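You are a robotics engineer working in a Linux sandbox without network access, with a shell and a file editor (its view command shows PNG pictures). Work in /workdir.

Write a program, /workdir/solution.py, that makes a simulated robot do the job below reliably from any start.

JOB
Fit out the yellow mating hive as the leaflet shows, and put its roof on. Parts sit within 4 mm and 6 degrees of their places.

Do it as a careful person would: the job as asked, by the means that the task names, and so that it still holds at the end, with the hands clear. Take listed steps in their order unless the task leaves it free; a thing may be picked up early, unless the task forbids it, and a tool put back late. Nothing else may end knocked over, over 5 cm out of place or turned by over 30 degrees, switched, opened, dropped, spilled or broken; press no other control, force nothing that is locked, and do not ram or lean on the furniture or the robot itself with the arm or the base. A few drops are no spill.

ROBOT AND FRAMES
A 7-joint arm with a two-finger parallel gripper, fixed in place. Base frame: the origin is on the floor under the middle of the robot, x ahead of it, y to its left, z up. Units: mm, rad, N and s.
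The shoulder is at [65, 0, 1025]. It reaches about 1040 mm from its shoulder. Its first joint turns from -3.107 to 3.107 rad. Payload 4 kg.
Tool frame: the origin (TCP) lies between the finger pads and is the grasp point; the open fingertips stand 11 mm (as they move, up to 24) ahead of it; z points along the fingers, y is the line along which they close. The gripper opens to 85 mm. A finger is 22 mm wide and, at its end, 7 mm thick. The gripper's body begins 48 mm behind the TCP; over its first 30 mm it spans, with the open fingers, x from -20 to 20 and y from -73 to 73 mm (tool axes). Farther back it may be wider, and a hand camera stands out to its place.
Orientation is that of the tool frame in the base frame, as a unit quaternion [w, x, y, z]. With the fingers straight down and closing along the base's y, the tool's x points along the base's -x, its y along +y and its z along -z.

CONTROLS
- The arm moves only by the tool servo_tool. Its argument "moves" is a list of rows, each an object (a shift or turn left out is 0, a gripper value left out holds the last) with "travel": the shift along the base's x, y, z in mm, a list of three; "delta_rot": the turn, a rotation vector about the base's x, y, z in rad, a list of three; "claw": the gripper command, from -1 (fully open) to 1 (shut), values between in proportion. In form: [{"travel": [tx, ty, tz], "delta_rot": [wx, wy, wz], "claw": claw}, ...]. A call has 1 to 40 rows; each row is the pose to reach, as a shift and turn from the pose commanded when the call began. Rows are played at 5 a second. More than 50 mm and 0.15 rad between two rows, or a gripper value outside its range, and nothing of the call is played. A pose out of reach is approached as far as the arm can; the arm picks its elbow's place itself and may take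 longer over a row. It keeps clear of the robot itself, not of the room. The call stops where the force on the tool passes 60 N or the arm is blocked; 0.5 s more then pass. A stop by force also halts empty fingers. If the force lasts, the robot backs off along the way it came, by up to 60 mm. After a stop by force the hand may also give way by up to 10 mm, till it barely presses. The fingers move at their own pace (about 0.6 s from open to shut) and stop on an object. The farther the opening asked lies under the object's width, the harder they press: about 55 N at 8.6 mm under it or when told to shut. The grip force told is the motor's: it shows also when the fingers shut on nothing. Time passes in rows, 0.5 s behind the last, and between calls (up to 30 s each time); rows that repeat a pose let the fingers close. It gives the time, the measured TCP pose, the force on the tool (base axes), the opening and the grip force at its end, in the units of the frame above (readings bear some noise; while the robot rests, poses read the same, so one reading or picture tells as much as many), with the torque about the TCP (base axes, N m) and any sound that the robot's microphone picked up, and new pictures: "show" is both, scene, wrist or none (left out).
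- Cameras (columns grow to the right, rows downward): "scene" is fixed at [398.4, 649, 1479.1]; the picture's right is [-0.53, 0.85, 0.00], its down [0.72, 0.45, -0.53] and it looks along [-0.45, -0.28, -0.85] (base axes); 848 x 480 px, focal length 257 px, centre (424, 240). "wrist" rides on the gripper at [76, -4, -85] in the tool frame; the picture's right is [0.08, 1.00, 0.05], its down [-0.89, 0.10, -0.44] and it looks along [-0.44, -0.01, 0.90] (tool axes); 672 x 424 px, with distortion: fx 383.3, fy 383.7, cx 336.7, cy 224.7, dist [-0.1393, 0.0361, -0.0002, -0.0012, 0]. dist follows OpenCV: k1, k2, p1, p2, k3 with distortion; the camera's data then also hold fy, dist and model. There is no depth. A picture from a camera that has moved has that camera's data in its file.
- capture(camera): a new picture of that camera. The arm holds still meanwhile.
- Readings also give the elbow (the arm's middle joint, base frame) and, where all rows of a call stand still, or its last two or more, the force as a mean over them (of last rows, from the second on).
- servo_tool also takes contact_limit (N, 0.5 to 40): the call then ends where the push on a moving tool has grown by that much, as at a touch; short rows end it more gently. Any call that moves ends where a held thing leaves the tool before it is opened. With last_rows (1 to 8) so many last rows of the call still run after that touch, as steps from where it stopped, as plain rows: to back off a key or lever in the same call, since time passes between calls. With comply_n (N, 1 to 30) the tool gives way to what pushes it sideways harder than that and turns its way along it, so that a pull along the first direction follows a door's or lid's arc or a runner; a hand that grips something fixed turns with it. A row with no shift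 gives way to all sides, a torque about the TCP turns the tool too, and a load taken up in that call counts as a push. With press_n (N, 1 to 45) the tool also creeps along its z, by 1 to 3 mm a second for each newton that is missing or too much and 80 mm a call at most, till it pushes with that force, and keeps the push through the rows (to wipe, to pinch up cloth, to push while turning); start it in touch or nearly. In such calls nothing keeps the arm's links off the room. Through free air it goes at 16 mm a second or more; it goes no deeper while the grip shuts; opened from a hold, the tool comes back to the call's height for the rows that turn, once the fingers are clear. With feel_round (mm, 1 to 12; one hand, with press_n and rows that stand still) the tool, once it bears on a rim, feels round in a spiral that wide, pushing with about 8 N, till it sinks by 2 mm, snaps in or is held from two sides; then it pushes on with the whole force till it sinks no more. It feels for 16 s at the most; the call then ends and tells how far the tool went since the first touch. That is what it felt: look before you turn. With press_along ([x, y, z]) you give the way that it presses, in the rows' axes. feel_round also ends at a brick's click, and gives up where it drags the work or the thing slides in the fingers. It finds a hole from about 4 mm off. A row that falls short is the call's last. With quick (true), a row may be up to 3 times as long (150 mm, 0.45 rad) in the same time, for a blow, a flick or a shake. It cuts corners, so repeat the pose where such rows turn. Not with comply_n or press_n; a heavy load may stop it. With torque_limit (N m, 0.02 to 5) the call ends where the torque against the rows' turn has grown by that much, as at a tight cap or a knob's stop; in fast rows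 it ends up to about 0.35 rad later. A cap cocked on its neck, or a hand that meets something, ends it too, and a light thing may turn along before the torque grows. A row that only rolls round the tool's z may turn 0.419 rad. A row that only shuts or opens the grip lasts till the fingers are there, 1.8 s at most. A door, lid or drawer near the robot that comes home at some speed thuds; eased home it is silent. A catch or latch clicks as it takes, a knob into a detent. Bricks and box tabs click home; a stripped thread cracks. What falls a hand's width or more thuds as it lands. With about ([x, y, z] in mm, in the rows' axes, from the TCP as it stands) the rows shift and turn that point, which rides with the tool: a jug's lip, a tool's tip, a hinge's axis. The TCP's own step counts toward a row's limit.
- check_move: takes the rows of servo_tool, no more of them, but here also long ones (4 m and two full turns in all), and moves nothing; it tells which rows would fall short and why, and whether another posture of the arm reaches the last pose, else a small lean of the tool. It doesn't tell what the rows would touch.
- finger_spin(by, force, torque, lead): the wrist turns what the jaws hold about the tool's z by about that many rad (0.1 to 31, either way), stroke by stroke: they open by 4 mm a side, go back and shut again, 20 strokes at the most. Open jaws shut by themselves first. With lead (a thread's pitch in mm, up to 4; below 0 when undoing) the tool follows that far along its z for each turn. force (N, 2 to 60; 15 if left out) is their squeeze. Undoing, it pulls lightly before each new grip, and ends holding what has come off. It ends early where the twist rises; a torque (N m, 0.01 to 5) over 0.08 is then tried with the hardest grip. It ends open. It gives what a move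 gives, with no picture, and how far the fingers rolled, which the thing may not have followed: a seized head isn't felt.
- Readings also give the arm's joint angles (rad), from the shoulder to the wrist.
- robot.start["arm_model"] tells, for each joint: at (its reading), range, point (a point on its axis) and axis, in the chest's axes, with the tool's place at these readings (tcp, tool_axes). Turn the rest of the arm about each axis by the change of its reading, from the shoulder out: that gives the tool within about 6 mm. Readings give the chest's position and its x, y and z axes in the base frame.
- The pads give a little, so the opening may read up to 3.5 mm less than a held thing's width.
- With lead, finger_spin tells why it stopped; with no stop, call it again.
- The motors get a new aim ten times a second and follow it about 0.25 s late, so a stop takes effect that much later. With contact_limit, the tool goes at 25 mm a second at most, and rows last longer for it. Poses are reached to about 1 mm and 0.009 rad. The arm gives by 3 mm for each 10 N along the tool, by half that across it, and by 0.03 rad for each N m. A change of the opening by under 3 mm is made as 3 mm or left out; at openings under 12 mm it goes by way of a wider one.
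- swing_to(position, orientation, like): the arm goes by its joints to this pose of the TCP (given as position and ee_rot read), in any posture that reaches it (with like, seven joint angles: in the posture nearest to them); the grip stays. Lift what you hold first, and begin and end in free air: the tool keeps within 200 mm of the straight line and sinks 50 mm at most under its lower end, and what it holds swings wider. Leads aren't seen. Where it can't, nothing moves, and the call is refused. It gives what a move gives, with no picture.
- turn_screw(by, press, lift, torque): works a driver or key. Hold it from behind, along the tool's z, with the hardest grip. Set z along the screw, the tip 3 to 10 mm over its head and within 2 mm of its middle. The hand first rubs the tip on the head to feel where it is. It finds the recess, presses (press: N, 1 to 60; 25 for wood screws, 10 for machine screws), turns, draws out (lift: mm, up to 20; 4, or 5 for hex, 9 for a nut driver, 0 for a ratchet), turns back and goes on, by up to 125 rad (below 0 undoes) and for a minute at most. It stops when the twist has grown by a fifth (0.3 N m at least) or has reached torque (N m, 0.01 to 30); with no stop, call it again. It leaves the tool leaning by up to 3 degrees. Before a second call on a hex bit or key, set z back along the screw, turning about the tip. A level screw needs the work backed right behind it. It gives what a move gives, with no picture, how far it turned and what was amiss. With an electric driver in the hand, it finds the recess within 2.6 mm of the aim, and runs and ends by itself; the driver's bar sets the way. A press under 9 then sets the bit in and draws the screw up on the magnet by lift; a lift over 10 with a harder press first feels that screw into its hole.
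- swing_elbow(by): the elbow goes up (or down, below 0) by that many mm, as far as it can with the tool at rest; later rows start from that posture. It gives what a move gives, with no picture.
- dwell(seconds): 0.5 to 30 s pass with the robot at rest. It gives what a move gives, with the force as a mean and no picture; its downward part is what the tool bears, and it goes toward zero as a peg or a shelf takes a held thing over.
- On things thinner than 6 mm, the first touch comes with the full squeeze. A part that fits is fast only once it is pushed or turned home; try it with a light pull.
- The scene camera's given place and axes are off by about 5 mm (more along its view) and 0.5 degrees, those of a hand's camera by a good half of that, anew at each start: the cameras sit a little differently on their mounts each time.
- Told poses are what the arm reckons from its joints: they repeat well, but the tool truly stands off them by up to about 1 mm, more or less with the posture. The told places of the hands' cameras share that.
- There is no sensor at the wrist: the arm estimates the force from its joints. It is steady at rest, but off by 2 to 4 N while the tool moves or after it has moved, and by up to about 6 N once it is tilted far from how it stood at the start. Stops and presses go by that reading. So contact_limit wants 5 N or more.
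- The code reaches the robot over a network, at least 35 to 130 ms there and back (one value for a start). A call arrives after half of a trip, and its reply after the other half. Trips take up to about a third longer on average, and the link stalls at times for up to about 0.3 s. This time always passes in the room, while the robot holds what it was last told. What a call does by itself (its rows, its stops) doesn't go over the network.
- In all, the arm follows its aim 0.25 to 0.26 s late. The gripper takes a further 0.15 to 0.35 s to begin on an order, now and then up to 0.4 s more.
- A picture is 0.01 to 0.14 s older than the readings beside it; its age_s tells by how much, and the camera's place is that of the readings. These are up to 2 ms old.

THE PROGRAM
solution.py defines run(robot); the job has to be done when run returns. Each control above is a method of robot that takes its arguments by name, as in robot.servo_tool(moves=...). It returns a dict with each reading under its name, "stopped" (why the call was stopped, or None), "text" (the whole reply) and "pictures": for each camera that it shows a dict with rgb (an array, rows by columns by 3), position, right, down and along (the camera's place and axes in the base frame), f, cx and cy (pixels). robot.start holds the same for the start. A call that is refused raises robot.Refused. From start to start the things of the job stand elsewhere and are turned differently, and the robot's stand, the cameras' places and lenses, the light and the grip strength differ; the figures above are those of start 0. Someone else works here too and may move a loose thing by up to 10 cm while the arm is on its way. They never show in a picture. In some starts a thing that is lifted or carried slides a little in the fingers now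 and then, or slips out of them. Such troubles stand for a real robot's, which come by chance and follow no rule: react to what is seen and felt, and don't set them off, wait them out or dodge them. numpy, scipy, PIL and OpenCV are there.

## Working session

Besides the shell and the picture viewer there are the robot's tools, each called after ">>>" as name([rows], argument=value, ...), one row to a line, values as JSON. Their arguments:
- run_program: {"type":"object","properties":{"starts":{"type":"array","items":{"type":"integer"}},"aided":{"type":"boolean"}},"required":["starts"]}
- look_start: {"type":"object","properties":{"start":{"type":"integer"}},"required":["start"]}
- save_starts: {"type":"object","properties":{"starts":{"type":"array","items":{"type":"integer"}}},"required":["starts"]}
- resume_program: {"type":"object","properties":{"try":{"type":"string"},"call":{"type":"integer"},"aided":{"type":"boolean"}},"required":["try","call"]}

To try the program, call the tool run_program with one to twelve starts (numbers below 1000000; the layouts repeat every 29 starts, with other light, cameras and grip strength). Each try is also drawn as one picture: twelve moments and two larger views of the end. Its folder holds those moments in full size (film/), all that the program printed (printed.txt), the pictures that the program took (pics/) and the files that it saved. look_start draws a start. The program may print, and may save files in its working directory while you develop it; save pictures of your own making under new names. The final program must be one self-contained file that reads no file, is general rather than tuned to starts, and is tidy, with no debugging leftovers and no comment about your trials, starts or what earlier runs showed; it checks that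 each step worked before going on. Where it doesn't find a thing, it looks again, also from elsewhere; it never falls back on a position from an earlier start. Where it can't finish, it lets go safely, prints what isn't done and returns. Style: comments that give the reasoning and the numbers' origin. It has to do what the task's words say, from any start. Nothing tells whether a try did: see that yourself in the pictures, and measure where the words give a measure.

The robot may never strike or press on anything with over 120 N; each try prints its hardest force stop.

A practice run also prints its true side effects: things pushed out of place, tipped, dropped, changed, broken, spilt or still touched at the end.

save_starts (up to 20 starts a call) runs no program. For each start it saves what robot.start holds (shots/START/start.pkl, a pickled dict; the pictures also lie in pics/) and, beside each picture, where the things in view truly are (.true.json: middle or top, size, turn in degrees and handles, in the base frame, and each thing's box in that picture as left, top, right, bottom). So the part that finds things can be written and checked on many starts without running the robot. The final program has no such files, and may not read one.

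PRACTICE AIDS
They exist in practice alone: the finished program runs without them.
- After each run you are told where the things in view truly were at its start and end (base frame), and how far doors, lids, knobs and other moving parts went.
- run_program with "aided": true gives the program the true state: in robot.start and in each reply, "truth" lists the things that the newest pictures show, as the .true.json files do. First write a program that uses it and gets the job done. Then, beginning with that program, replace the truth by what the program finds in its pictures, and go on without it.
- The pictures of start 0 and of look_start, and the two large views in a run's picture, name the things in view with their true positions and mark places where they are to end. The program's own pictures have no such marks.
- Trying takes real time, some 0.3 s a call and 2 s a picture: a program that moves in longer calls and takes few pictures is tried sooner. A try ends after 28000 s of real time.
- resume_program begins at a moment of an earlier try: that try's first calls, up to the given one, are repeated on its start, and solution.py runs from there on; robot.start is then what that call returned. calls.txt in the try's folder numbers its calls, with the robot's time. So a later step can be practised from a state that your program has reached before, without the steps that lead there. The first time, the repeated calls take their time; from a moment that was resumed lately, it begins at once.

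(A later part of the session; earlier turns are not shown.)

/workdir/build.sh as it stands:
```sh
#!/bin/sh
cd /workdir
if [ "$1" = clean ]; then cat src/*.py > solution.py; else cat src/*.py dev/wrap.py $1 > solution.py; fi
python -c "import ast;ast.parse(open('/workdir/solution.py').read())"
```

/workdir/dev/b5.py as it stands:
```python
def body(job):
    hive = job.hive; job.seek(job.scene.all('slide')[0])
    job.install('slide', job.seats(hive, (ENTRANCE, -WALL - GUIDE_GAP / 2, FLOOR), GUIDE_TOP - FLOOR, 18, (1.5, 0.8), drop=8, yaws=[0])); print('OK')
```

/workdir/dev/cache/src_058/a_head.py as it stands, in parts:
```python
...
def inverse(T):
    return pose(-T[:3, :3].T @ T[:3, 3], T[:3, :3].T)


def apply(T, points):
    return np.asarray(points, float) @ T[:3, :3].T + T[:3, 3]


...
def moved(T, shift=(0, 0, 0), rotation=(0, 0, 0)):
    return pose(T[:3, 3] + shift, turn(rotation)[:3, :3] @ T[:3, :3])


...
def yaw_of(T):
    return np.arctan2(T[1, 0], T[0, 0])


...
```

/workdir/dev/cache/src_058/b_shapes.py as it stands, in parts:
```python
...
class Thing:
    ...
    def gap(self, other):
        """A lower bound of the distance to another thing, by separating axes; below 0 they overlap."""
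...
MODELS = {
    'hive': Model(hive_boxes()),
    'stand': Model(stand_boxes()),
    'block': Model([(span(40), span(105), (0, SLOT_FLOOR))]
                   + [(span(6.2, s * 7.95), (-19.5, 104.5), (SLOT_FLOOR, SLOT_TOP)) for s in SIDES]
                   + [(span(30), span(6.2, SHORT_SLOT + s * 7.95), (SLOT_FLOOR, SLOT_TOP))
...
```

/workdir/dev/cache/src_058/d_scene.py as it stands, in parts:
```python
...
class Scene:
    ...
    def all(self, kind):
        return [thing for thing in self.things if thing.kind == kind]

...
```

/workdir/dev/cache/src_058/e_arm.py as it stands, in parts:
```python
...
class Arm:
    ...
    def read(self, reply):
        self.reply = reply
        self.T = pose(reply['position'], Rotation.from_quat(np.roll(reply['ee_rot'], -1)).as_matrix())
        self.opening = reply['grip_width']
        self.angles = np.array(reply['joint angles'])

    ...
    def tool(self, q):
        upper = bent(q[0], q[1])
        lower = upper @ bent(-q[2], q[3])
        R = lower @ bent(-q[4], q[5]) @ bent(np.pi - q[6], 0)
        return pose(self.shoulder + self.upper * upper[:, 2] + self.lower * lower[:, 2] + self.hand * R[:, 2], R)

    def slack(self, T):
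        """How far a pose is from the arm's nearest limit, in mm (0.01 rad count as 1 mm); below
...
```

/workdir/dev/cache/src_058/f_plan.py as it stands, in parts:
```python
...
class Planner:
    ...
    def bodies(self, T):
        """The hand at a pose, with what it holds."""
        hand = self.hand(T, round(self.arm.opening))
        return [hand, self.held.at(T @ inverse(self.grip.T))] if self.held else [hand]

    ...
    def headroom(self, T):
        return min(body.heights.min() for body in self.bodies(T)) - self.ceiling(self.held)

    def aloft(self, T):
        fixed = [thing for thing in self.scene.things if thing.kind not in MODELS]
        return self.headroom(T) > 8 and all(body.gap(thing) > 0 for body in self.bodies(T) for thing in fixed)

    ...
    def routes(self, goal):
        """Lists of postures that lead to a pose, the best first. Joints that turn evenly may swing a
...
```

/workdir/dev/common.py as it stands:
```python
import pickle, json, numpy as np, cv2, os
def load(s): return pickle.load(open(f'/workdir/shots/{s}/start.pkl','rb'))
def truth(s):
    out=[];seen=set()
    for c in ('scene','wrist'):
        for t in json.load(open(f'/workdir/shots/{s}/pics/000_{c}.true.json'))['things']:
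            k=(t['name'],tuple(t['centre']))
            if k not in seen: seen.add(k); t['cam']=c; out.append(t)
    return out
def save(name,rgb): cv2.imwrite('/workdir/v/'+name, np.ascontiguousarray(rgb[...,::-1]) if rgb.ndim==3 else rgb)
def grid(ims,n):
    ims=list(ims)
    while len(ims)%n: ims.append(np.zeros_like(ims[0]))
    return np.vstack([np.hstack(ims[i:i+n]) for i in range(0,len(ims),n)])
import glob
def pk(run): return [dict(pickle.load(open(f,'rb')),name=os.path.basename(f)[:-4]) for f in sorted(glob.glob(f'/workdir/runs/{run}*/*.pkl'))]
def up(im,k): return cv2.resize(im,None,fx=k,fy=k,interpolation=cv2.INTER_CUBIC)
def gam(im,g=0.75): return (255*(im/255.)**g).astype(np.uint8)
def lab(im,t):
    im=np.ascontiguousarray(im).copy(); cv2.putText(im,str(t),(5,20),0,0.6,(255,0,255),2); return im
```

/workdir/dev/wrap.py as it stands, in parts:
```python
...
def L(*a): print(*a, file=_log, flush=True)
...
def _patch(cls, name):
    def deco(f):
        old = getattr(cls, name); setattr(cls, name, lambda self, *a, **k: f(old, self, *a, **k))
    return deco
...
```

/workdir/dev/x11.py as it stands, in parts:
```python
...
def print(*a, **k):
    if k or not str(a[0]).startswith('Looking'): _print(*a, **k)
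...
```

>>> resume_program(try="058_start162", call=265, aided=true)

```text
start 162: the program ran to its end; ended at 612 s after 2 calls; force stops 0; side effects: none; picture: runs/068_start162/film.png
truly, at the start (base frame, mm): hive body middle [280.0, 417.0, 801.0], turned 81.0 degrees; wax frame middle [58.0, 604.0, 808.0], turned 152.0 degrees; wax frame middle [103.0, 580.0, 808.0], turned 152.0 degrees; wax frame middle [148.0, 556.0, 808.0], turned 152.0 degrees; queen excluder middle [5.0, 731.0, 797.0], turned -40.0 degrees; entrance slide middle [-200.0, 572.0, 750.0], turned 48.0 degrees; fondant feeder middle [620.0, 141.0, 789.0], turned 61.0 degrees; crown board middle [455.0, 204.0, 756.0], turned -40.0 degrees; hive roof middle [566.0, 336.0, 771.0], turned 148.0 degrees; frame stand middle [103.0, 580.0, 795.0], turned -28.0 degrees
truly, at the end (base frame, mm): hive body middle [280.0, 417.0, 801.0], turned 81.0 degrees; wax frame middle [267.0, 419.0, 808.0], turned -99.0 degrees; wax frame middle [261.0, 383.0, 808.0], turned -99.0 degrees; wax frame middle [255.0, 345.0, 808.0], turned -99.0 degrees; queen excluder middle [270.0, 445.0, 801.0], turned 81.0 degrees; entrance slide middle [334.0, 371.0, 795.0], turned 81.0 degrees; fondant feeder middle [277.0, 482.0, 799.0], turned -99.0 degrees; crown board middle [455.0, 204.0, 756.0], turned -40.0 degrees; hive roof middle [566.0, 336.0, 771.0], turned 148.0 degrees; mating hive leaflet middle [405.0, 740.0, 871.0], turned -49.0 degrees; frame stand middle [103.0, 580.0, 795.0], turned -28.0 degrees
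k 0.924 excluder 0.6/0/0 feeder 1.2/0/0 frame 1.2/0/0 frame 0.7/0/0 frame 0.8/0/0
```

>>> resume_program(try="058_start163", call=339, aided=true)

```text
start 163: the program ran to its end; ended at 790 s after 2 calls; force stops 0; side effects: none; picture: runs/069_start163/film.png
truly, at the start (base frame, mm): hive body middle [493.0, 405.0, 796.0], turned 152.0 degrees; wax frame middle [211.0, 497.0, 804.0], turned -43.0 degrees; wax frame middle [249.0, 462.0, 804.0], turned 137.0 degrees; wax frame middle [286.0, 426.0, 804.0], turned 137.0 degrees; queen excluder middle [174.0, 708.0, 793.0], turned -58.0 degrees; entrance slide middle [112.0, 719.0, 756.0], turned -46.0 degrees; fondant feeder middle [570.0, 46.0, 785.0], turned -108.0 degrees; crown board middle [420.0, 200.0, 751.0], turned 137.0 degrees; hive roof middle [699.0, 164.0, 767.0], turned -47.0 degrees; frame stand middle [249.0, 462.0, 791.0], turned -43.0 degrees
truly, at the end (base frame, mm): hive body middle [496.0, 404.0, 796.0], turned 152.0 degrees; wax frame middle [490.0, 392.0, 803.0], turned -28.0 degrees; wax frame middle [523.0, 374.0, 803.0], turned 152.0 degrees; wax frame middle [557.0, 357.0, 803.0], turned 152.0 degrees; queen excluder middle [466.0, 405.0, 797.0], turned 152.0 degrees; entrance slide middle [558.0, 441.0, 790.0], turned 153.0 degrees; fondant feeder middle [432.0, 422.0, 794.0], turned 152.0 degrees; crown board middle [420.0, 200.0, 751.0], turned 137.0 degrees; hive roof middle [699.0, 164.0, 767.0], turned -47.0 degrees; mating hive leaflet middle [568.0, 699.0, 873.0], turned -45.0 degrees; frame stand middle [249.0, 462.0, 791.0], turned -43.0 degrees
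k 0.938 excluder 1.2/0/1 feeder 1.2/0/0 frame 1.6/0/0 frame 0.7/0/0 frame 0.9/0/0
```

>>> resume_program(try="058_start164", call=257, aided=true)

```text
start 164: the program ran to its end; ended at 594 s after 2 calls; force stops 0; side effects: none; picture: runs/070_start164/film.png
truly, at the start (base frame, mm): hive body middle [538.0, 95.0, 794.0], turned -88.0 degrees; wax frame middle [453.0, 381.0, 802.0], turned 88.0 degrees; wax frame middle [451.0, 329.0, 802.0], turned 88.0 degrees; wax frame middle [449.0, 276.0, 802.0], turned 88.0 degrees; queen excluder middle [477.0, 541.0, 791.0], turned -78.0 degrees; entrance slide middle [608.0, 307.0, 742.0], turned -161.0 degrees; fondant feeder middle [500.0, -348.0, 783.0], turned 19.0 degrees; crown board middle [424.0, -120.0, 748.0], turned -69.0 degrees; hive roof middle [698.0, -182.0, 764.0], turned -125.0 degrees; frame stand middle [451.0, 329.0, 788.0], turned -92.0 degrees
truly, at the end (base frame, mm): hive body middle [538.0, 95.0, 794.0], turned -88.0 degrees; wax frame middle [553.0, 95.0, 801.0], turned -89.0 degrees; wax frame middle [552.0, 133.0, 801.0], turned -88.0 degrees; wax frame middle [550.0, 172.0, 801.0], turned 92.0 degrees; queen excluder middle [554.0, 68.0, 795.0], turned 92.0 degrees; entrance slide middle [474.0, 131.0, 788.0], turned -88.0 degrees; fondant feeder middle [555.0, 30.0, 792.0], turned 92.0 degrees; crown board middle [424.0, -120.0, 748.0], turned -69.0 degrees; hive roof middle [698.0, -182.0, 764.0], turned -125.0 degrees; frame stand middle [451.0, 329.0, 788.0], turned -92.0 degrees; mating hive leaflet middle [781.0, 215.0, 866.0], turned -95.0 degrees; slotted block middle [437.0, 533.0, 752.0], turned -79.0 degrees
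k 0.955 excluder 1.2/0/1 feeder 0.7/0/0 frame 0.7/0/0 frame 1.4/0/0 frame 1.1/1/0
```

```bash
cd /workdir && ./build.sh clean && md5sum solution.py dev/cache/final_058.py runs/058_start160/solution.py
```

```text
c7c481bf51018b9d032b6ec0b9ddfa1a  solution.py
c7c481bf51018b9d032b6ec0b9ddfa1a  dev/cache/final_058.py
c7c481bf51018b9d032b6ec0b9ddfa1a  runs/058_start160/solution.py
```

```bash
cd /workdir && python - <<'P'
import glob,json,cv2,numpy as np
d='runs/058_start164/'
F=sorted(glob.glob(d+'pics/*_wrist.png'))[1:]
caps=[l.split()[0] for l in open(d+'calls.txt') if 'capture' in l]
T=[]
for f,c in list(zip(F,caps)):
    if int(c)<257: continue
    im=cv2.resize(cv2.imread(f),(336,212)); p=json.load(open(f[:-3]+'json'))['position']
    cv2.putText(im,'%s %d %d %d'%(c,*p),(3,14),0,0.5,(255,255,255),3); cv2.putText(im,'%s %d %d %d'%(c,*p),(3,14),0,0.5,(255,0,0),1); T.append(im)
while len(T)%5: T.append(0*T[0])
cv2.imwrite('v/a.png',np.vstack([np.hstack(T[i:i+5]) for i in range(0,len(T),5)]))
P
grep -h "" runs/058_start164/calls.txt | sed -n '257,330p' | awk '{printf "%s:%s:%s ",$1,$2,substr($4,1,2)}'; echo; grep -n "leaflet" src/*.py | cut -c1-160
```

```text
257:594.0:ca 258:598.4:sw 259:602.7:sw 260:602.8:ca 261:606.8:sw 262:607.0:ca 263:611.0:sw 264:614.8:sw 265:614.9:ca 266:617.9:se 267:621.2:sw 268:624.4:sw 269:628.4:se 270:628.5:ca 271:630.0:se 272:632.9:se 273:634.3:se 274:635.9:se 275:641.3:se 276:643.2:sw 277:645.3:sw 278:647.3:sw 279:649.3:sw 280:649.4:ca 281:651.4:sw 282:653.3:sw 283:653.5:ca 284:655.4:se 285:655.5:ca 286:657.1:se 287:659.3:se 288:660.5:se 289:663.0:se 290:664.4:se 291:667.7:sw 292:668.0:ca 293:671.1:sw 294:671.2:ca 295:675.1:sw 296:678.1:sw 297:678.2:ca 298:681.4:sw 299:681.5:ca 300:684.4:se 301:688.2:sw 302:692.0:sw 303:695.1:se 304:695.2:ca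 305:697.1:se 306:699.9:se 307:701.8:se 308:703.5:se 309:709.2:se 310:710.8:sw 311:712.9:sw 312:713.0:ca 313:714.6:sw 314:715.9:sw 315:716.0:ca 316:719.0:se 317:719.1:ca 318:720.8:se 319:723.8:se 320:725.1:se 321:727.6:se 322:729.3:se 323:733.9:sw 324:738.3:sw 325:738.4:ca 326:742.3:sw 327:746.0:sw 328:746.1:ca 329:748.1:sw 
src/a_head.py:1:"""Fits out the mating hive in the leaflet's order: queen excluder, feeder, three frames,
src/d_scene.py:278:    def find_leaflet(self, views):
src/d_scene.py:279:        """The leaflet matters as an obstacle: a white board, 420 mm wide give or take a tenth, that
src/d_scene.py:309:        self.things.append(Thing('leaflet', steps, T))
src/d_scene.py:312:        """The leaflet's shape includes a wide margin, which gives way where a part has been seen."""
src/d_scene.py:313:        leaflet = self.all('leaflet')[0]
src/d_scene.py:314:        away = unit((leaflet.middle - part.middle) * (1, 1, 0))
src/d_scene.py:315:        while part.gap(leaflet) < 8:
src/d_scene.py:316:            leaflet.T = moved(leaflet.T, 2 * away)
src/g_job.py:82:        scene.find_leaflet(views)
```

View /workdir/v/a.png

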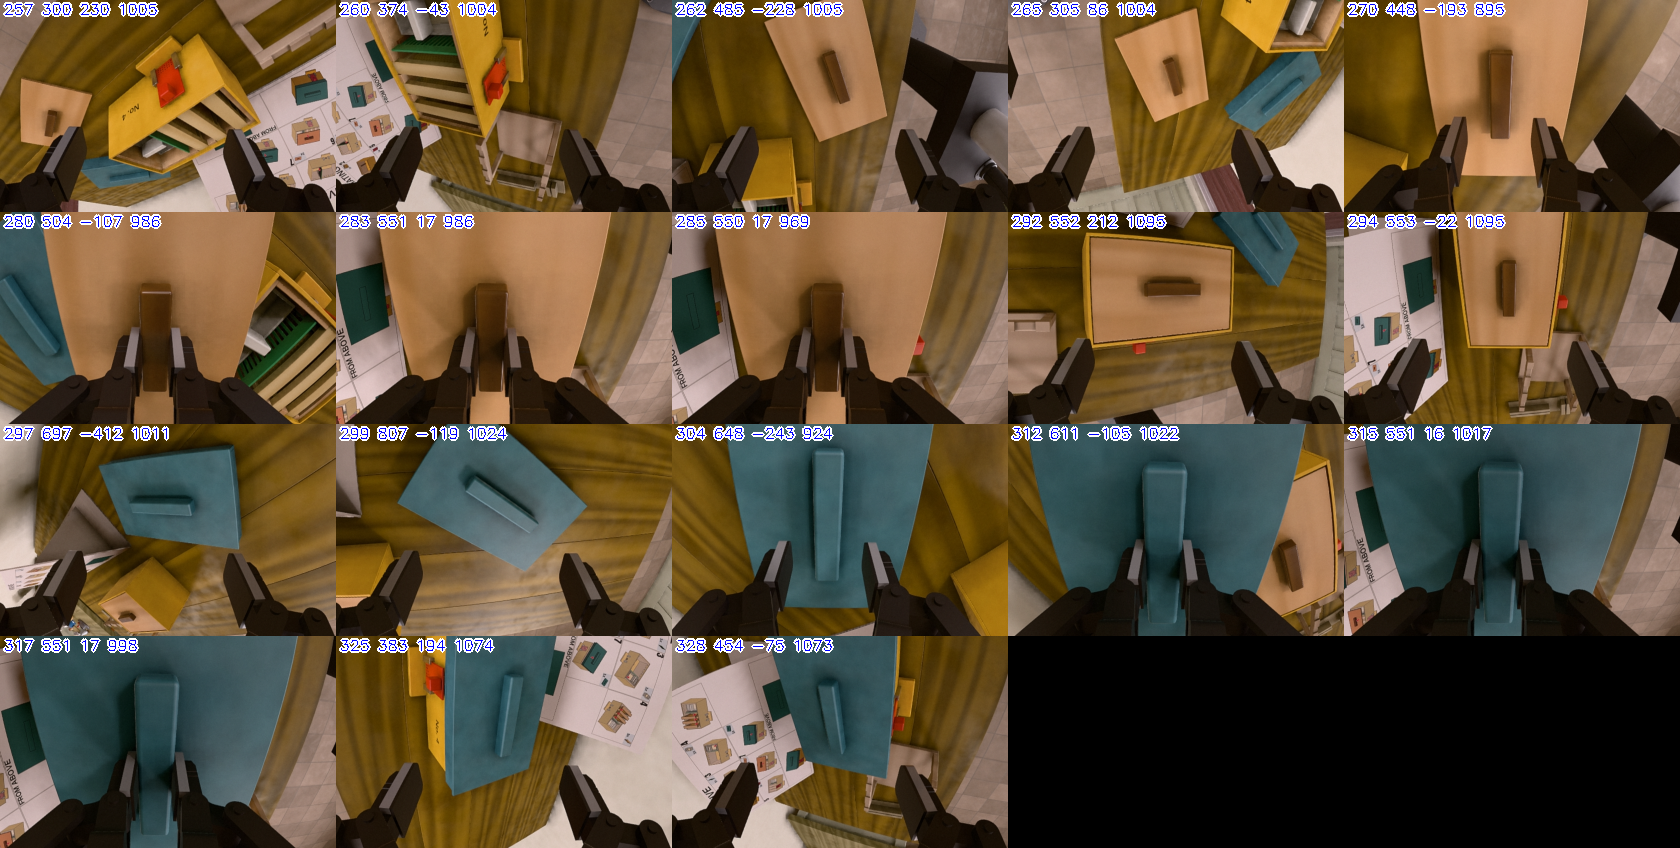

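```bash
cd /workdir/dev && export OMP_NUM_THREADS=1 && python - <<'P'
from lib import *
for d in sorted(glob.glob('/workdir/runs/0[345]*_start*')):
    try: F=pickle.load(open(d+'/fits.pickle','rb'))
    except Exception: continue
    n=int(d.split('start')[1])
    for name in ('mating hive leaflet','frame stand','slotted block'):
        seq=[]
        for f in F:
            for o in f['truth'] or []:
                if o['name']==name and (not seq or np.linalg.norm(np.array(o['centre'])-seq[-1][1])>3): seq.append((f['views'][-1][0],o['centre'],o['yaw']))
        if len(seq)>1 or (n%29==19 and name[0]=='m'): print(d[-12:],n%29,name[-7:],seq)
P
```

```text
s/031_start0 0 e stand [(29, [158.0, 589.0, 794.0], -25.0), (78, [160.0, 595.0, 794.0], -24.0), (109, [162.0, 600.0, 794.0], -25.0)]
s/033_start4 4 e stand [(26, [427.0, 421.0, 788.0], -89.0), (92, [423.0, 422.0, 788.0], -91.0), (116, [418.0, 423.0, 788.0], -89.0), (138, [415.0, 422.0, 788.0], -88.0)]
s/034_start1 1 d block [(27, [323.0, 573.0, 752.0], -88.0), (90, [318.0, 577.0, 752.0], -85.0)]
s/034_start2 2 e stand [(29, [166.0, 495.0, 792.0], -54.0), (97, [170.0, 488.0, 792.0], -50.0), (121, [176.0, 470.0, 792.0], -42.0)]
/035_start76 18 d block [(27, [140.0, 688.0, 755.0], -58.0), (279, [143.0, 684.0, 755.0], -56.0)]
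/035_start77 19 leaflet [(30, [781.0, 215.0, 866.0], -95.0), (296, [787.0, 215.0, 866.0], -93.0)]
/035_start79 21 leaflet [(26, [537.0, 628.0, 876.0], -54.0), (258, [548.0, 632.0, 876.0], -54.0)]
/035_start80 22 leaflet [(42, [707.0, 468.0, 868.0], -55.0), (342, [710.0, 473.0, 868.0], -55.0)]
/037_start83 25 leaflet [(35, [628.0, 474.0, 872.0], -45.0), (244, [631.0, 480.0, 872.0], -43.0)]
/037_start85 27 leaflet [(31, [670.0, 490.0, 867.0], -60.0), (289, [674.0, 495.0, 867.0], -58.0)]
/037_start91 4 d block [(25, [461.0, 598.0, 752.0], -63.0), (223, [464.0, 601.0, 752.0], -63.0)]
038_start103 16 d block [(27, [-13.0, 591.0, 759.0], -41.0), (132, [-16.0, 593.0, 759.0], -42.0)]
040_start106 19 leaflet [(32, [781.0, 216.0, 866.0], -95.0), (343, [789.0, 235.0, 866.0], -94.0)]
040_start106 19 d block [(27, [437.0, 534.0, 752.0], -78.0), (222, [434.0, 533.0, 752.0], -79.0)]
s/041_start1 1 leaflet [(27, [753.0, 445.0, 879.0], -62.0), (1118, [756.0, 446.0, 879.0], -62.0)]
041_start111 24 e stand [(27, [122.0, 555.0, 779.0], -30.0), (83, [125.0, 552.0, 779.0], -29.0)]
/041_start12 12 leaflet [(87, [793.0, 587.0, 888.0], -51.0), (653, [807.0, 605.0, 888.0], -48.0)]
s/041_start3 3 e stand [(26, [176.0, 524.0, 782.0], -52.0), (114, [185.0, 539.0, 782.0], -61.0)]
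s/046_start4 4 e stand [(26, [427.0, 421.0, 788.0], -89.0), (813, [432.0, 430.0, 788.0], -86.0)]
050_start122 6 d block [(28, [70.0, 784.0, 761.0], -42.0), (260, [59.0, 779.0, 761.0], -42.0)]
052_start135 19 leaflet [(31, [781.0, 215.0, 866.0], -95.0)]
```

```bash
cd /workdir && sed -n 278,318p src/d_scene.py && grep -n "def route" -A26 src/f_plan.py | cut -d- -f2- && grep -n "def headroom" -A22 src/f_plan.py | cut -d- -f2-
```

```text
    def find_leaflet(self, views):
        """The leaflet matters as an obstacle: a white board, 420 mm wide give or take a tenth, that
        roughly faces the robot and leans back at 54 degrees. It is sought as the free place and the
        size at which the pictures are bluer just inside its lower and side edges than just outside."""
        slope = np.array([0, 0.59, 0.81])
        pairs = np.array([[(x * X + 12 * slope, x * X - 14 * Y) for x in np.linspace(-185, 185, 7)]]
                         + [[(s * 196 * X + up * slope, s * 226 * X + up * slope) for up in range(20, 160, 20)]
                            for s in SIDES])
        # Places on the bench are complex numbers here.
        occupied = np.vstack([apply(thing.T, thing.shape.points[::20]) for thing in self.things]) @ (1, 1j, 0)
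        least, most = (550, 0, -0.55, 0.9), (950, 1.5, 0.55, 1.1)
        trials = self.random.uniform(least, most, (30000, 4))
        for width in (25, 15, 8, 4, 0):
            far, bearing, askew, size = trials.T[..., None]
            places, facings = far * np.exp(1j * bearing), size * np.exp(1j * (bearing + askew))
            flat = places + facings * (pairs.reshape(-1, 3) @ (-1j, 1, 0))
            points = np.dstack([flat.real, flat.imag, self.table + size * pairs[..., 2].ravel()])
            contrast = count = 0
            for view in views:
                blue = logarithm(view.light(view.project(points))[..., 2]).reshape(-1, *pairs.shape[:3])
                seen = view.sees(points.reshape(-1, 3), []).reshape(blue.shape).all(3)
                contrast += (np.clip(blue @ (1, -1), -0.4, 0.4) * seen).sum(2)
                count += seen.sum(2)
            others = (occupied - places) / facings
            crowded = ((abs(others.real - 100) < 85) & (abs(others.imag) < 200)).any(1)
            best = trials[np.argsort(crowded - (contrast / (count + 4)).min(1))[:60]]
            trials = np.repeat(best, 50, 0) + width * self.random.normal(size=(3000, 4)) / (1, 700, 200, 400)
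            trials = np.clip(trials, least, most)
        far, bearing, askew, size = np.median(best[:20], 0)
        steps = Shape(size * np.array([(span(230), (0.72 * z - 10, 200), (z, z + 27)) for z in range(0, 270, 27)]))
        T = standing(far * level(bearing) + self.table * Z, bearing + askew - np.pi / 2)
        self.things.append(Thing('leaflet', steps, T))

    def make_room(self, part):
        """The leaflet's shape includes a wide margin, which gives way where a part has been seen."""
        leaflet = self.all('leaflet')[0]
        away = unit((leaflet.middle - part.middle) * (1, 1, 0))
        while part.gap(leaflet) < 8:
            leaflet.T = moved(leaflet.T, 2 * away)

    def find_bench(self, views):
265:    def routes(self, goal):
        """Lists of postures that lead to a pose, the best first. Joints that turn evenly may swing a
        part out over the floor, so a part goes along a straight line, in stretches too short to
        gather speed. Failing that, the way is direct, or makes a detour upward and inward."""
        arm = self.arm
        start, end = arm.tool(arm.angles), arm.joints(goal)
        if self.held:
            count = int(max(abs(end - arm.angles).max() / 0.45, np.linalg.norm(difference(start, goal)[0]) / 120)) + 2
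            for air in (15, 40, 90):
                stops = []
                for q, T in zip(np.linspace(arm.angles, end, count)[1:-1], waypoints(start, goal, count - 1)):
                    for _ in range(3):
                        q = arm.steered(q, T[:3, 3])
                        T = moved(T, max(air - self.headroom(arm.tool(q)), 0) * Z)
                    stops.append(q)
                if all(arm.mast_room(q) > 5 for q in stops):
                    yield stops + [end]
        yield [end]
        for air, inward in ((55, 0), (95, 40), (145, 80), (145, 0), (205, 140), (205, 0), (295, 0)):
            detour = [self.above(moved(T, -inward * level(arm.bearing(T[:3, 3]))), air) for T in (start, goal)]
            yield [arm.joints(T, near) for T, near in zip(detour, (arm.angles, end)) if arm.slack(T) > -10] + [end]

287:    def route(self, goal):
        """Postures that lead to a pose, with the hand aloft all the way."""
        for stops in self.routes(goal):
            if all(self.aloft(self.arm.tool(q)) for a, b in zip([self.arm.angles] + stops, stops)
                   for q in np.linspace(a, b, int(10 * abs(b - a).max()) + 3)[1:]):
                return stops
        raise Trouble('the arm has no free way there')

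    def sighting(self, eye, direction, spin):
        """The tool's pose with the camera at eye. The direction shows a little above the
        picture's middle, clear of the fingers."""
        gaze = self.mount[:3, :3] @ unit(np.array([0, -0.13, 1]))
        T = turn(swing(-Z, direction)) @ turn(spin * Z) @ DOWNWARD @ turn(swing(gaze, Z))
        return moved(T, eye - T[:3, :3] @ self.mount[:3, 3])

    def viewpoint(self, thing, wanted):
        """A pose aloft that shows a thing, as nearly as may be from the wanted side."""
        others = [other for other in self.scene.things if other is not thing]
        points = apply(thing.T, thing.shape.points[::7] + thing.shape.out[::7])
        rated = []
        for pitch, azimuth in itertools.product((0.15, 0.45, 0.75), all_round(12)):
            side = np.cos(pitch) * Z + np.sin(pitch) * level(azimuth)
            # The camera is 110 mm behind the fingertips, and these stay above everything.
            distance = max(150 + thing.shape.radius, (self.ceiling(None) + 150 - thing.middle[2]) / side[2])
            eye = thing.middle + distance * side
            hidden = np.any([other.hides(eye, points) for other in others], axis=0).mean()
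            for spin in all_round(8):
255:    def headroom(self, T):
        return min(body.heights.min() for body in self.bodies(T)) - self.ceiling(self.held)

    def aloft(self, T):
        fixed = [thing for thing in self.scene.things if thing.kind not in MODELS]
        return self.headroom(T) > 8 and all(body.gap(thing) > 0 for body in self.bodies(T) for thing in fixed)

    def above(self, T, air=15):
        return self.arm.drawn_in(moved(T, max(air - self.headroom(T), 0) * Z))

    def routes(self, goal):
        """Lists of postures that lead to a pose, the best first. Joints that turn evenly may swing a
        part out over the floor, so a part goes along a straight line, in stretches too short to
        gather speed. Failing that, the way is direct, or makes a detour upward and inward."""
        arm = self.arm
        start, end = arm.tool(arm.angles), arm.joints(goal)
        if self.held:
            count = int(max(abs(end - arm.angles).max() / 0.45, np.linalg.norm(difference(start, goal)[0]) / 120)) + 2
            for air in (15, 40, 90):
                stops = []
                for q, T in zip(np.linspace(arm.angles, end, count)[1:-1], waypoints(start, goal, count - 1)):
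                    for _ in range(3):
                        q = arm.steered(q, T[:3, 3])
```

```bash
cd /workdir && awk '/#33[3-9] |#34[0-6] |INSTALL roof/' runs/040_start106/log.txt | cut -c1-170; grep -n "^HAND" -A9 src/*.py | cut -d- -f3- ; grep -n "^HAND" src/*.py; grep -n "def bodies" -A7 src/f_plan.py | cut -d- -f2-;  grep -n "def hand" -A16 src/*.py | cut -d- -f3-; sed -n 312,324p src/f_plan.py; cd dev; export OMP_NUM_THREADS=1; python - <<'P'
from lib import *
out=[]
for d in sorted(glob.glob('/workdir/runs/05[023]_start*')+glob.glob('/workdir/runs/040_start106')+glob.glob('/workdir/runs/041_start12')):
    F=pickle.load(open(d+'/fits.pickle','rb')); S=pickle.load(open(d+'/states.pickle','rb'))
    o=[o for f in F for o in f['truth'] or [] if o['name']=='mating hive leaflet'][0]
    T=[t[1] for t in S[0]['things'] if t[0]=='leaflet'][0]
    c=apply(inverse(T),o['centre']); out.append('%s(%.0f,%.0f,%.0f|%.0f)'%(d.split('start')[1],*c,(np.degrees(yaw_of(T))-o['yaw']+90)%180-90))
    if '106' in d or '_start12'==d[-8:]: print(o)
print(*out)
P
```

```text
INSTALL roof cpu 83
   #333 t734 play [ 698. -181.  829.] e [-0.2  0.2 -0.5] [-0.  -2.7  2.1] F [-0.3, -0.9, 1.7] w 45.2
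   #334 t737 play [ 698. -181.  798.] e [-0.1  0.5  0.2] [-0.  -2.7  2.1] F [-0.5, -1.7, 2.1] w 45.2
   #335 t739 grip [ 698. -181.  798.] e [-0.   0.8  0.3] [-0.  -2.7  2.1] F [0.9, -1.3, 0.3] w 20.7
   #336 t741 play [ 698. -182.  823.] e [-0.  -0.2 -0.3] [-0.  -2.7  2.1] F [0.3, -1.1, -0.9] w 20.7
   #337 t747 play [ 698. -181.  937.] e [ 0.6  0.2  0.1] [-0.  -2.7  2.1] F [-0.2, -2.4, -1.2] w 20.7
   #338 t748 swun [ 674. -110. 1021.] e [-0.5  0.6 -0.5] [ 1.5  2.1 -4.6] F [0.8, -1.3, -1.2] w 20.7
   #339 t750 swun [650. -38. 941.] e [-0.7 -1.7 -0.5] [ -2.2  -1.7 -10.3] F [-1.4, -3.4, 1.2] w 21.1
   #341 t751 swun [ 601.   28.  938.] e [-0.3 -0.2 -0.2] [-0.3 -7.2 -0.9] F [0.3, -1.6, -0.4] w 21.1
   #342 t752 swun [ 552.   96.  937.] e [ 0.  -0.3  0.1] [-0.4  1.6 -1.3] F [0.5, -0.7, -0.1] w 21.1
   #344 t755 play [ 552.   95.  917.] e [ 0.2 -0.4 -0.2] [ 3.   3.8 -2.1] F [-0.3, -0.7, 0.7] w 21.1
   #346 t756 play [ 552.   96.  913.] e [ 0.1  0.2  0.1] [ 1.3  4.4  2.9] F [-1.0, -1.0, 1.2] w 21.1
30, 30)), 'feeder': (Y, 12, 92, 22, (0,)),
           'frame': (X, 22, 88, 11, (0, -15, 15, -30, 30)), 'crown board': (Y, 18, 19, 12.3, (0, -20, 20)),
           'roof': (Y, 22, 53, 16, (0, -20, 20))}

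# A grip: the tool's pose in the part's frame, the width held, what speaks against it, and whether
# the pads lie flat on the part; one that is not firm only serves to lay the part down elsewhere.
# A scoop is the pose by which the grip is tilted and shifted while the fingers go round the part.
Grip = namedtuple('Grip', 'T width cost firm scoop', defaults=(True, None))
# Where a part goes: the thing that takes it (or none) and its pose in that thing's frame (or the
# base's); the length of the way in; the height under which it is past every edge that could catch
src/f_plan.py:15:HANDLES = {'excluder': (X, 3, 97, 26, (0, -15, 15, -30, 30)), 'feeder': (Y, 12, 92, 22, (0,)),
244:    def bodies(self, T):
        """The hand at a pose, with what it holds."""
        hand = self.hand(T, round(self.arm.opening))
        return [hand, self.held.at(T @ inverse(self.grip.T))] if self.held else [hand]

    def ceiling(self, part):
        """The top of the tallest loose thing other than the part. Above that height the way stays
        free even if someone moves a thing."""
src/b_shapes.py:180:def hand_shape(opening, lens, pads=True):
    """The hand in the tool's frame: given measures, and beyond them what the scene camera shows."""
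    tip, half = tip_ahead(opening), opening / 2
    boxes = [(span(14.5), span(max(half + 31, 66)), (-92, tip - 62)),     # outer finger links
             (span(20), span(max(half + 8, 30)), (-92, tip - 62)),         # inner ones
             (span(27), span(38), (-90, -78)),                             # the round, tapering body
             (span(39), span(26), (-125, -90)), (span(31), span(41), (-125, -90)),
             (span(46), span(46), (-350, -125)),
             ((-62, -39), span(18), (-130, -80)),                          # plug
             (span(48), (46, 84), (-200, -130)),                           # sensor housing
             ((39, lens[0] + 26), span(17, lens[1]), (-135, lens[2] - 12)),
             (span(20, lens[0]), span(17, lens[1]), (lens[2] - 12, lens[2] + 6))]   # camera
    for s in SIDES:
        boxes += [(span(wide), (s * max(half - inward, 0), s * (half + out)), (tip - 62, tip - back))
                  for wide, inward, out, back in ((20, 15, 0, 52), (20, 0, 21, PAD_LONG), (14.5, 0, 34, PAD_LONG))]
        if pads:
            boxes += [(span(PAD), (s * half, s * (half + PAD_THICK)), (tip - PAD_LONG, tip)),

src/f_plan.py:120:    def hand(self, T, opening, pads=True):
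        return Thing('hand', hand_shape(round(opening, 1), tuple(self.mount[:3, 3]), pads), T)

    def room(self, body, part):
        """The least distance from a body to any thing other than the part."""
        return min(body.gap(thing) for thing in self.scene.things if thing is not part)

    def opening(self, part, T, width):
        """How wide the fingers can stand round a part, and the room that is left then."""
        for extra in SPARE:
            room = self.room(self.hand(T, width + extra), part)
            if room > extra / 4:
                break
        return width + extra, room + extra / 2

    def merit(self, part, seat, grip):
        """How well a grip suits a part in a seat and on its way out; -inf if not at all."""
            hidden = np.any([other.hides(eye, points) for other in others], axis=0).mean()
            for spin in all_round(8):
                T = self.sighting(eye, -side, spin)
                if self.arm.slack(T) > 0:
                    way = abs(self.arm.joints(T) - self.arm.angles).max()
                    rated.append((unit(wanted) @ side - 0.5 * hidden - 0.03 * way - 0.2 * T[2, 2], T))
        for _, T in sorted(rated, key=lambda pair: -pair[0]):
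            if self.aloft(moved(T, -7 * Z)):
                return T
        raise Trouble(f'no viewpoint of the {thing.kind} is in reach')

    def lookout(self, goal, thing, view):
        """A pose over the bench, and little out of the way to a goal, from which a thing shows past
{'name': 'mating hive leaflet', 'centre': [781.0, 216.0, 866.0], 'size': [403.0, 185.0, 255.0], 'yaw': -95.0, 'tilt': 0, 'foot_top_z': [739.0, 993.0]}
{'name': 'mating hive leaflet', 'centre': [793.0, 587.0, 888.0], 'size': [445.0, 204.0, 281.0], 'yaw': -51.0, 'tilt': 0, 'foot_top_z': [747.0, 1029.0]}
106(-0,85,127|2) 12(11,112,140|-1) 117(2,106,141|2) 118(-2,101,131|1) 119(-1,94,133|-0) 120(7,96,132|-3) 121(-11,113,141|1) 122(5,88,137|0) 123(5,99,130|0) 124(-5,95,123|2) 125(0,108,144|0) 126(-8,108,143|0) 127(4,93,139|-2) 128(2,107,142|-2) 129(-6,91,124|-1) 130(-4,95,128|-1) 131(5,87,129|-1) 132(1,99,126|2) 133(-4,98,124|-0) 134(-3,101,131|3) 135(3,87,129|3) 136(-5,90,131|2) 137(12,93,142|3) 138(9,98,129|-0) 139(3,111,140|-1) 140(-6,94,123|0) 141(-1,113,141|1) 142(1,108,132|0) 143(3,72,132|8) 144(-8,117,137|0) 145(5,90,123|3) 146(-8,102,142|0) 147(-4,95,131|2) 148(-3,101,132|1) 149(10,94,131|-2) 150(-7,112,141|1) 151(-1,88,137|0) 152(-3,103,131|-0)
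```

```bash
cd /workdir && grep -n "def lookout" -A24 src/f_plan.py | cut -d- -f2-; grep -n "def gap" -A8 src/b_shapes.py | cut -d- -f2-; grep -n "aloft(" src/*.py | cut -c1-150; sed -n 1,13p src/f_plan.py; awk '/#64[4-9] |#65[0-3] |^INSTALL|^DRAG/' runs/041_start12/log.txt | tail -12 | cut -c1-130
```

```text
323:    def lookout(self, goal, thing, view):
        """A pose over the bench, and little out of the way to a goal, from which a thing shows past
        the held part."""
        arm, view, points = self.arm, copy.copy(view), apply(thing.T, thing.shape.points[::9])

        def worth(T):
            view.T = T @ self.mount
            way = sum(np.linalg.norm(difference(T, end)[0]) + 60 * abs(arm.joints(T) - arm.joints(end)).max()
                      for end in (arm.aim, goal))
            return min(view.sees(points, self.bodies(T)).mean(), 0.4) - way / 1500

        turned = [moved(goal, rotation=spin * Z) for spin in all_round(12)]
        poses = [self.above(moved(T, (T[:3, :3] @ (x, s * y, 0)) * (1, 1, 0)), 20)
                 for T, s, x, y in itertools.product(turned, SIDES, (0, -70, 70), (150, 200, 250))]
        for T in sorted(poses, key=worth, reverse=True):
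            if arm.slack(T) > -5 and self.aloft(T) and self.scene.inset(T[:3, 3]) > 70:
                return T
        raise Trouble(f'no viewpoint of the {thing.kind} is in reach')

    def clearings(self, part, rests=()):
        """Seats on the bare bench for a part, turned as given, or else in each way that it can rest
        there and be taken up again."""
        places = [(a + b) / 2 for a, b in itertools.combinations_with_replacement(self.scene.places, 2)]
        toppled = [turn(s * tip) for tip in TOPPLED.get(part.kind, ()) for s in SIDES]
        rests = rests or [rest for rest, *_ in RESTS[part.kind]] + toppled
89:    def gap(self, other):
        """A lower bound of the distance to another thing, by separating axes; below 0 they overlap."""
        a, b = self.shape, other.shape
        rough = np.linalg.norm(self.middle - other.middle) - a.radius - b.radius
        if rough > 40:
            return rough
        T = inverse(self.T) @ other.T
        axes = np.vstack([np.eye(3), T[:3, :3].T, np.cross(np.eye(3)[:, None], T[:3, :3].T).reshape(9, 3)])
        axes = unit(axes[np.linalg.norm(axes, axis=1) > 1e-3]).T
src/f_plan.py:258:    def aloft(self, T):
src/f_plan.py:290:            if all(self.aloft(self.arm.tool(q)) for a, b in zip([self.arm.angles] + stops, stops)
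src/f_plan.py:319:            if self.aloft(moved(T, -7 * Z)):
src/f_plan.py:338:            if arm.slack(T) > -5 and self.aloft(T) and self.scene.inset(T[:3, 3]) > 70:


# --------------------------------------------------------------------------------- planning

BACK_OFF = 45       # the fingers come in and draw back along their axis by this much
HOVER = 25          # the air under a part where its free travel begins and ends
SPARE = (24, 16, 10, 6, 3.5)      # the fingers come in wider than a part by as much of this as there is room for
BRINK = 19          # a part that juts over the bench's edge keeps its middle this far inside
BOUNCE = 200        # about so far a part may bounce if it falls, so places nearer the edge are avoided
STRADDLE, PINCH = 44, 12      # the openings with which the fingertips drag the excluder, and other parts
LEANS = sorted(np.arange(-6, 7) * 0.15, key=abs)      # how the hand may lean for that

# Where a part is taken from above: the closing axis, the width and top of what is gripped, how
INSTALL frame cpu 200
INSTALL frame cpu 228
INSTALL frame cpu 239
INSTALL slide cpu 244
INSTALL crown board cpu 287
INSTALL roof cpu 316
   #644 t1632 swun [ 514. -103. 1132.] e [-0.4  0.5 -0.4] [ 2.6 -4.8 -0.1] F [0.3, 0.3, 1.7] w 85.2
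   #646 t1635 swun [ 400. -318. 1133.] e [-0.2  0.6  0.1] [-4.9 -1.7 -2.9] F [0.9, 0.3, 1.5] w 85.2
   #648 t1638 swun [ 672.  -30. 1091.] e [-0.   0.9 -0. ] [ 0.  -0.   3.7] F [1.0, -1.1, -0.3] w 85.2
   #649 t1641 swun [ 614.  422.  979.] e [-0.6  0.5 -0.2] [-1.5 -0.7 -3.4] F [0.1, 0.6, 1.4] w 85.2
   #651 t1645 swun [ 611.  382.  982.] e [-0.5  0.9 -0.3] [ 4.2 -1.9 -4.2] F [1.3, 2.4, 1.4] w 85.2
   #652 t1648 swun [ 570.  328.  981.] e [-0.2  0.5 -0.1] [ 0.1 -0.3 -4.5] F [-1.1, 2.5, 1.7] w 85.2
```

```bash
cd /workdir && python - <<'P'
p='src/f_plan.py'; s=open(p).read()
def rep(a,b):
    global s
    assert s.count(a)==1,a
    s=s.replace(a,b)
rep("""BRINK = 19 ""","""BERTHS = (35, 18, 0)      # the air kept from tall things, as room allows: the leaflet is located to about 20 mm
BRINK = 19 """)
rep("""    def aloft(self, T):
        fixed = [thing for thing in self.scene.things if thing.kind not in MODELS]
        return self.headroom(T) > 8 and all(body.gap(thing) > 0 for body in self.bodies(T) for thing in fixed)
""","""    def aloft(self, T, berth):
        \"\"\"Tells whether the hand is above all loose things, and clear of those that stand taller.\"\"\"
        tall = [thing for thing in self.scene.things if thing.kind not in MODELS]
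        return self.headroom(T) > 8 and all(body.gap(thing) > berth for body in self.bodies(T) for thing in tall)
""")
rep("""        for stops in self.routes(goal):
            if all(self.aloft(self.arm.tool(q)) for a, b in zip([self.arm.angles] + stops, stops)
                   for q in np.linspace(a, b, int(10 * abs(b - a).max()) + 3)[1:]):
                return stops
""","""        for berth in BERTHS:
            for stops in self.routes(goal):
                if all(self.aloft(self.arm.tool(q), berth) for a, b in zip([self.arm.angles] + stops, stops)
                       for q in np.linspace(a, b, int(15 * abs(b - a).max()) + 3)[1:]):
                    return stops
""")
rep("""        for _, T in sorted(rated, key=lambda pair: -pair[0]):
            if self.aloft(moved(T, -7 * Z)):
""","""        for berth, (_, T) in itertools.product(BERTHS, sorted(rated, key=lambda pair: -pair[0])):
            if self.aloft(moved(T, -7 * Z), berth):
""")
rep("""        for T in sorted(poses, key=worth, reverse=True):
            if arm.slack(T) > -5 and self.aloft(T) and""","""        for berth, T in itertools.product(BERTHS, sorted(poses, key=worth, reverse=True)):
            if arm.slack(T) > -5 and self.aloft(T, berth) and""")
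open(p,'w').write(s)
P
cat > dev/m6.py <<'P'

_berth = [None]
@_patch(Planner, 'aloft')
def _(old, s, T, b): _berth[0] = b; return old(s, T, b)
for _k in ('route', 'viewpoint', 'lookout'):
    @_patch(Planner, _k)
    def _(old, s, *a, k=_k):
        r = old(s, *a)
        if _berth[0] < 35: L('BERTH', k, _berth[0], s.held and s.held.kind, _n[0])
        return r
P
./build.sh dev/m6.py; awk 'length>120' src/*.py | wc -l
cat > dev/m7.py <<'P'
from lib import *
import sys
for d in sorted(glob.glob('/workdir/runs/%s_start*'%sys.argv[1])):
    F=pickle.load(open(d+'/fits.pickle','rb'))
    for name in ('mating hive leaflet','frame stand','slotted block','hive body'):
        seq=[]
        for f in F:
            for o in f['truth'] or []:
                if o['name']==name and (not seq or np.linalg.norm(np.array(o['centre'])-seq[-1][1])>(1.5 if name[0]=='m' else 3)): seq.append((f['views'][-1][0],o['centre'],o['yaw']))
        if len(seq)>1: print(d[-8:],name[-7:],seq)
    b=[l.strip()[6:] for l in open(d+'/log.txt') if l.startswith('BERTH')]
    if b: print(d[-8:],b)
P
```

```text
0
```

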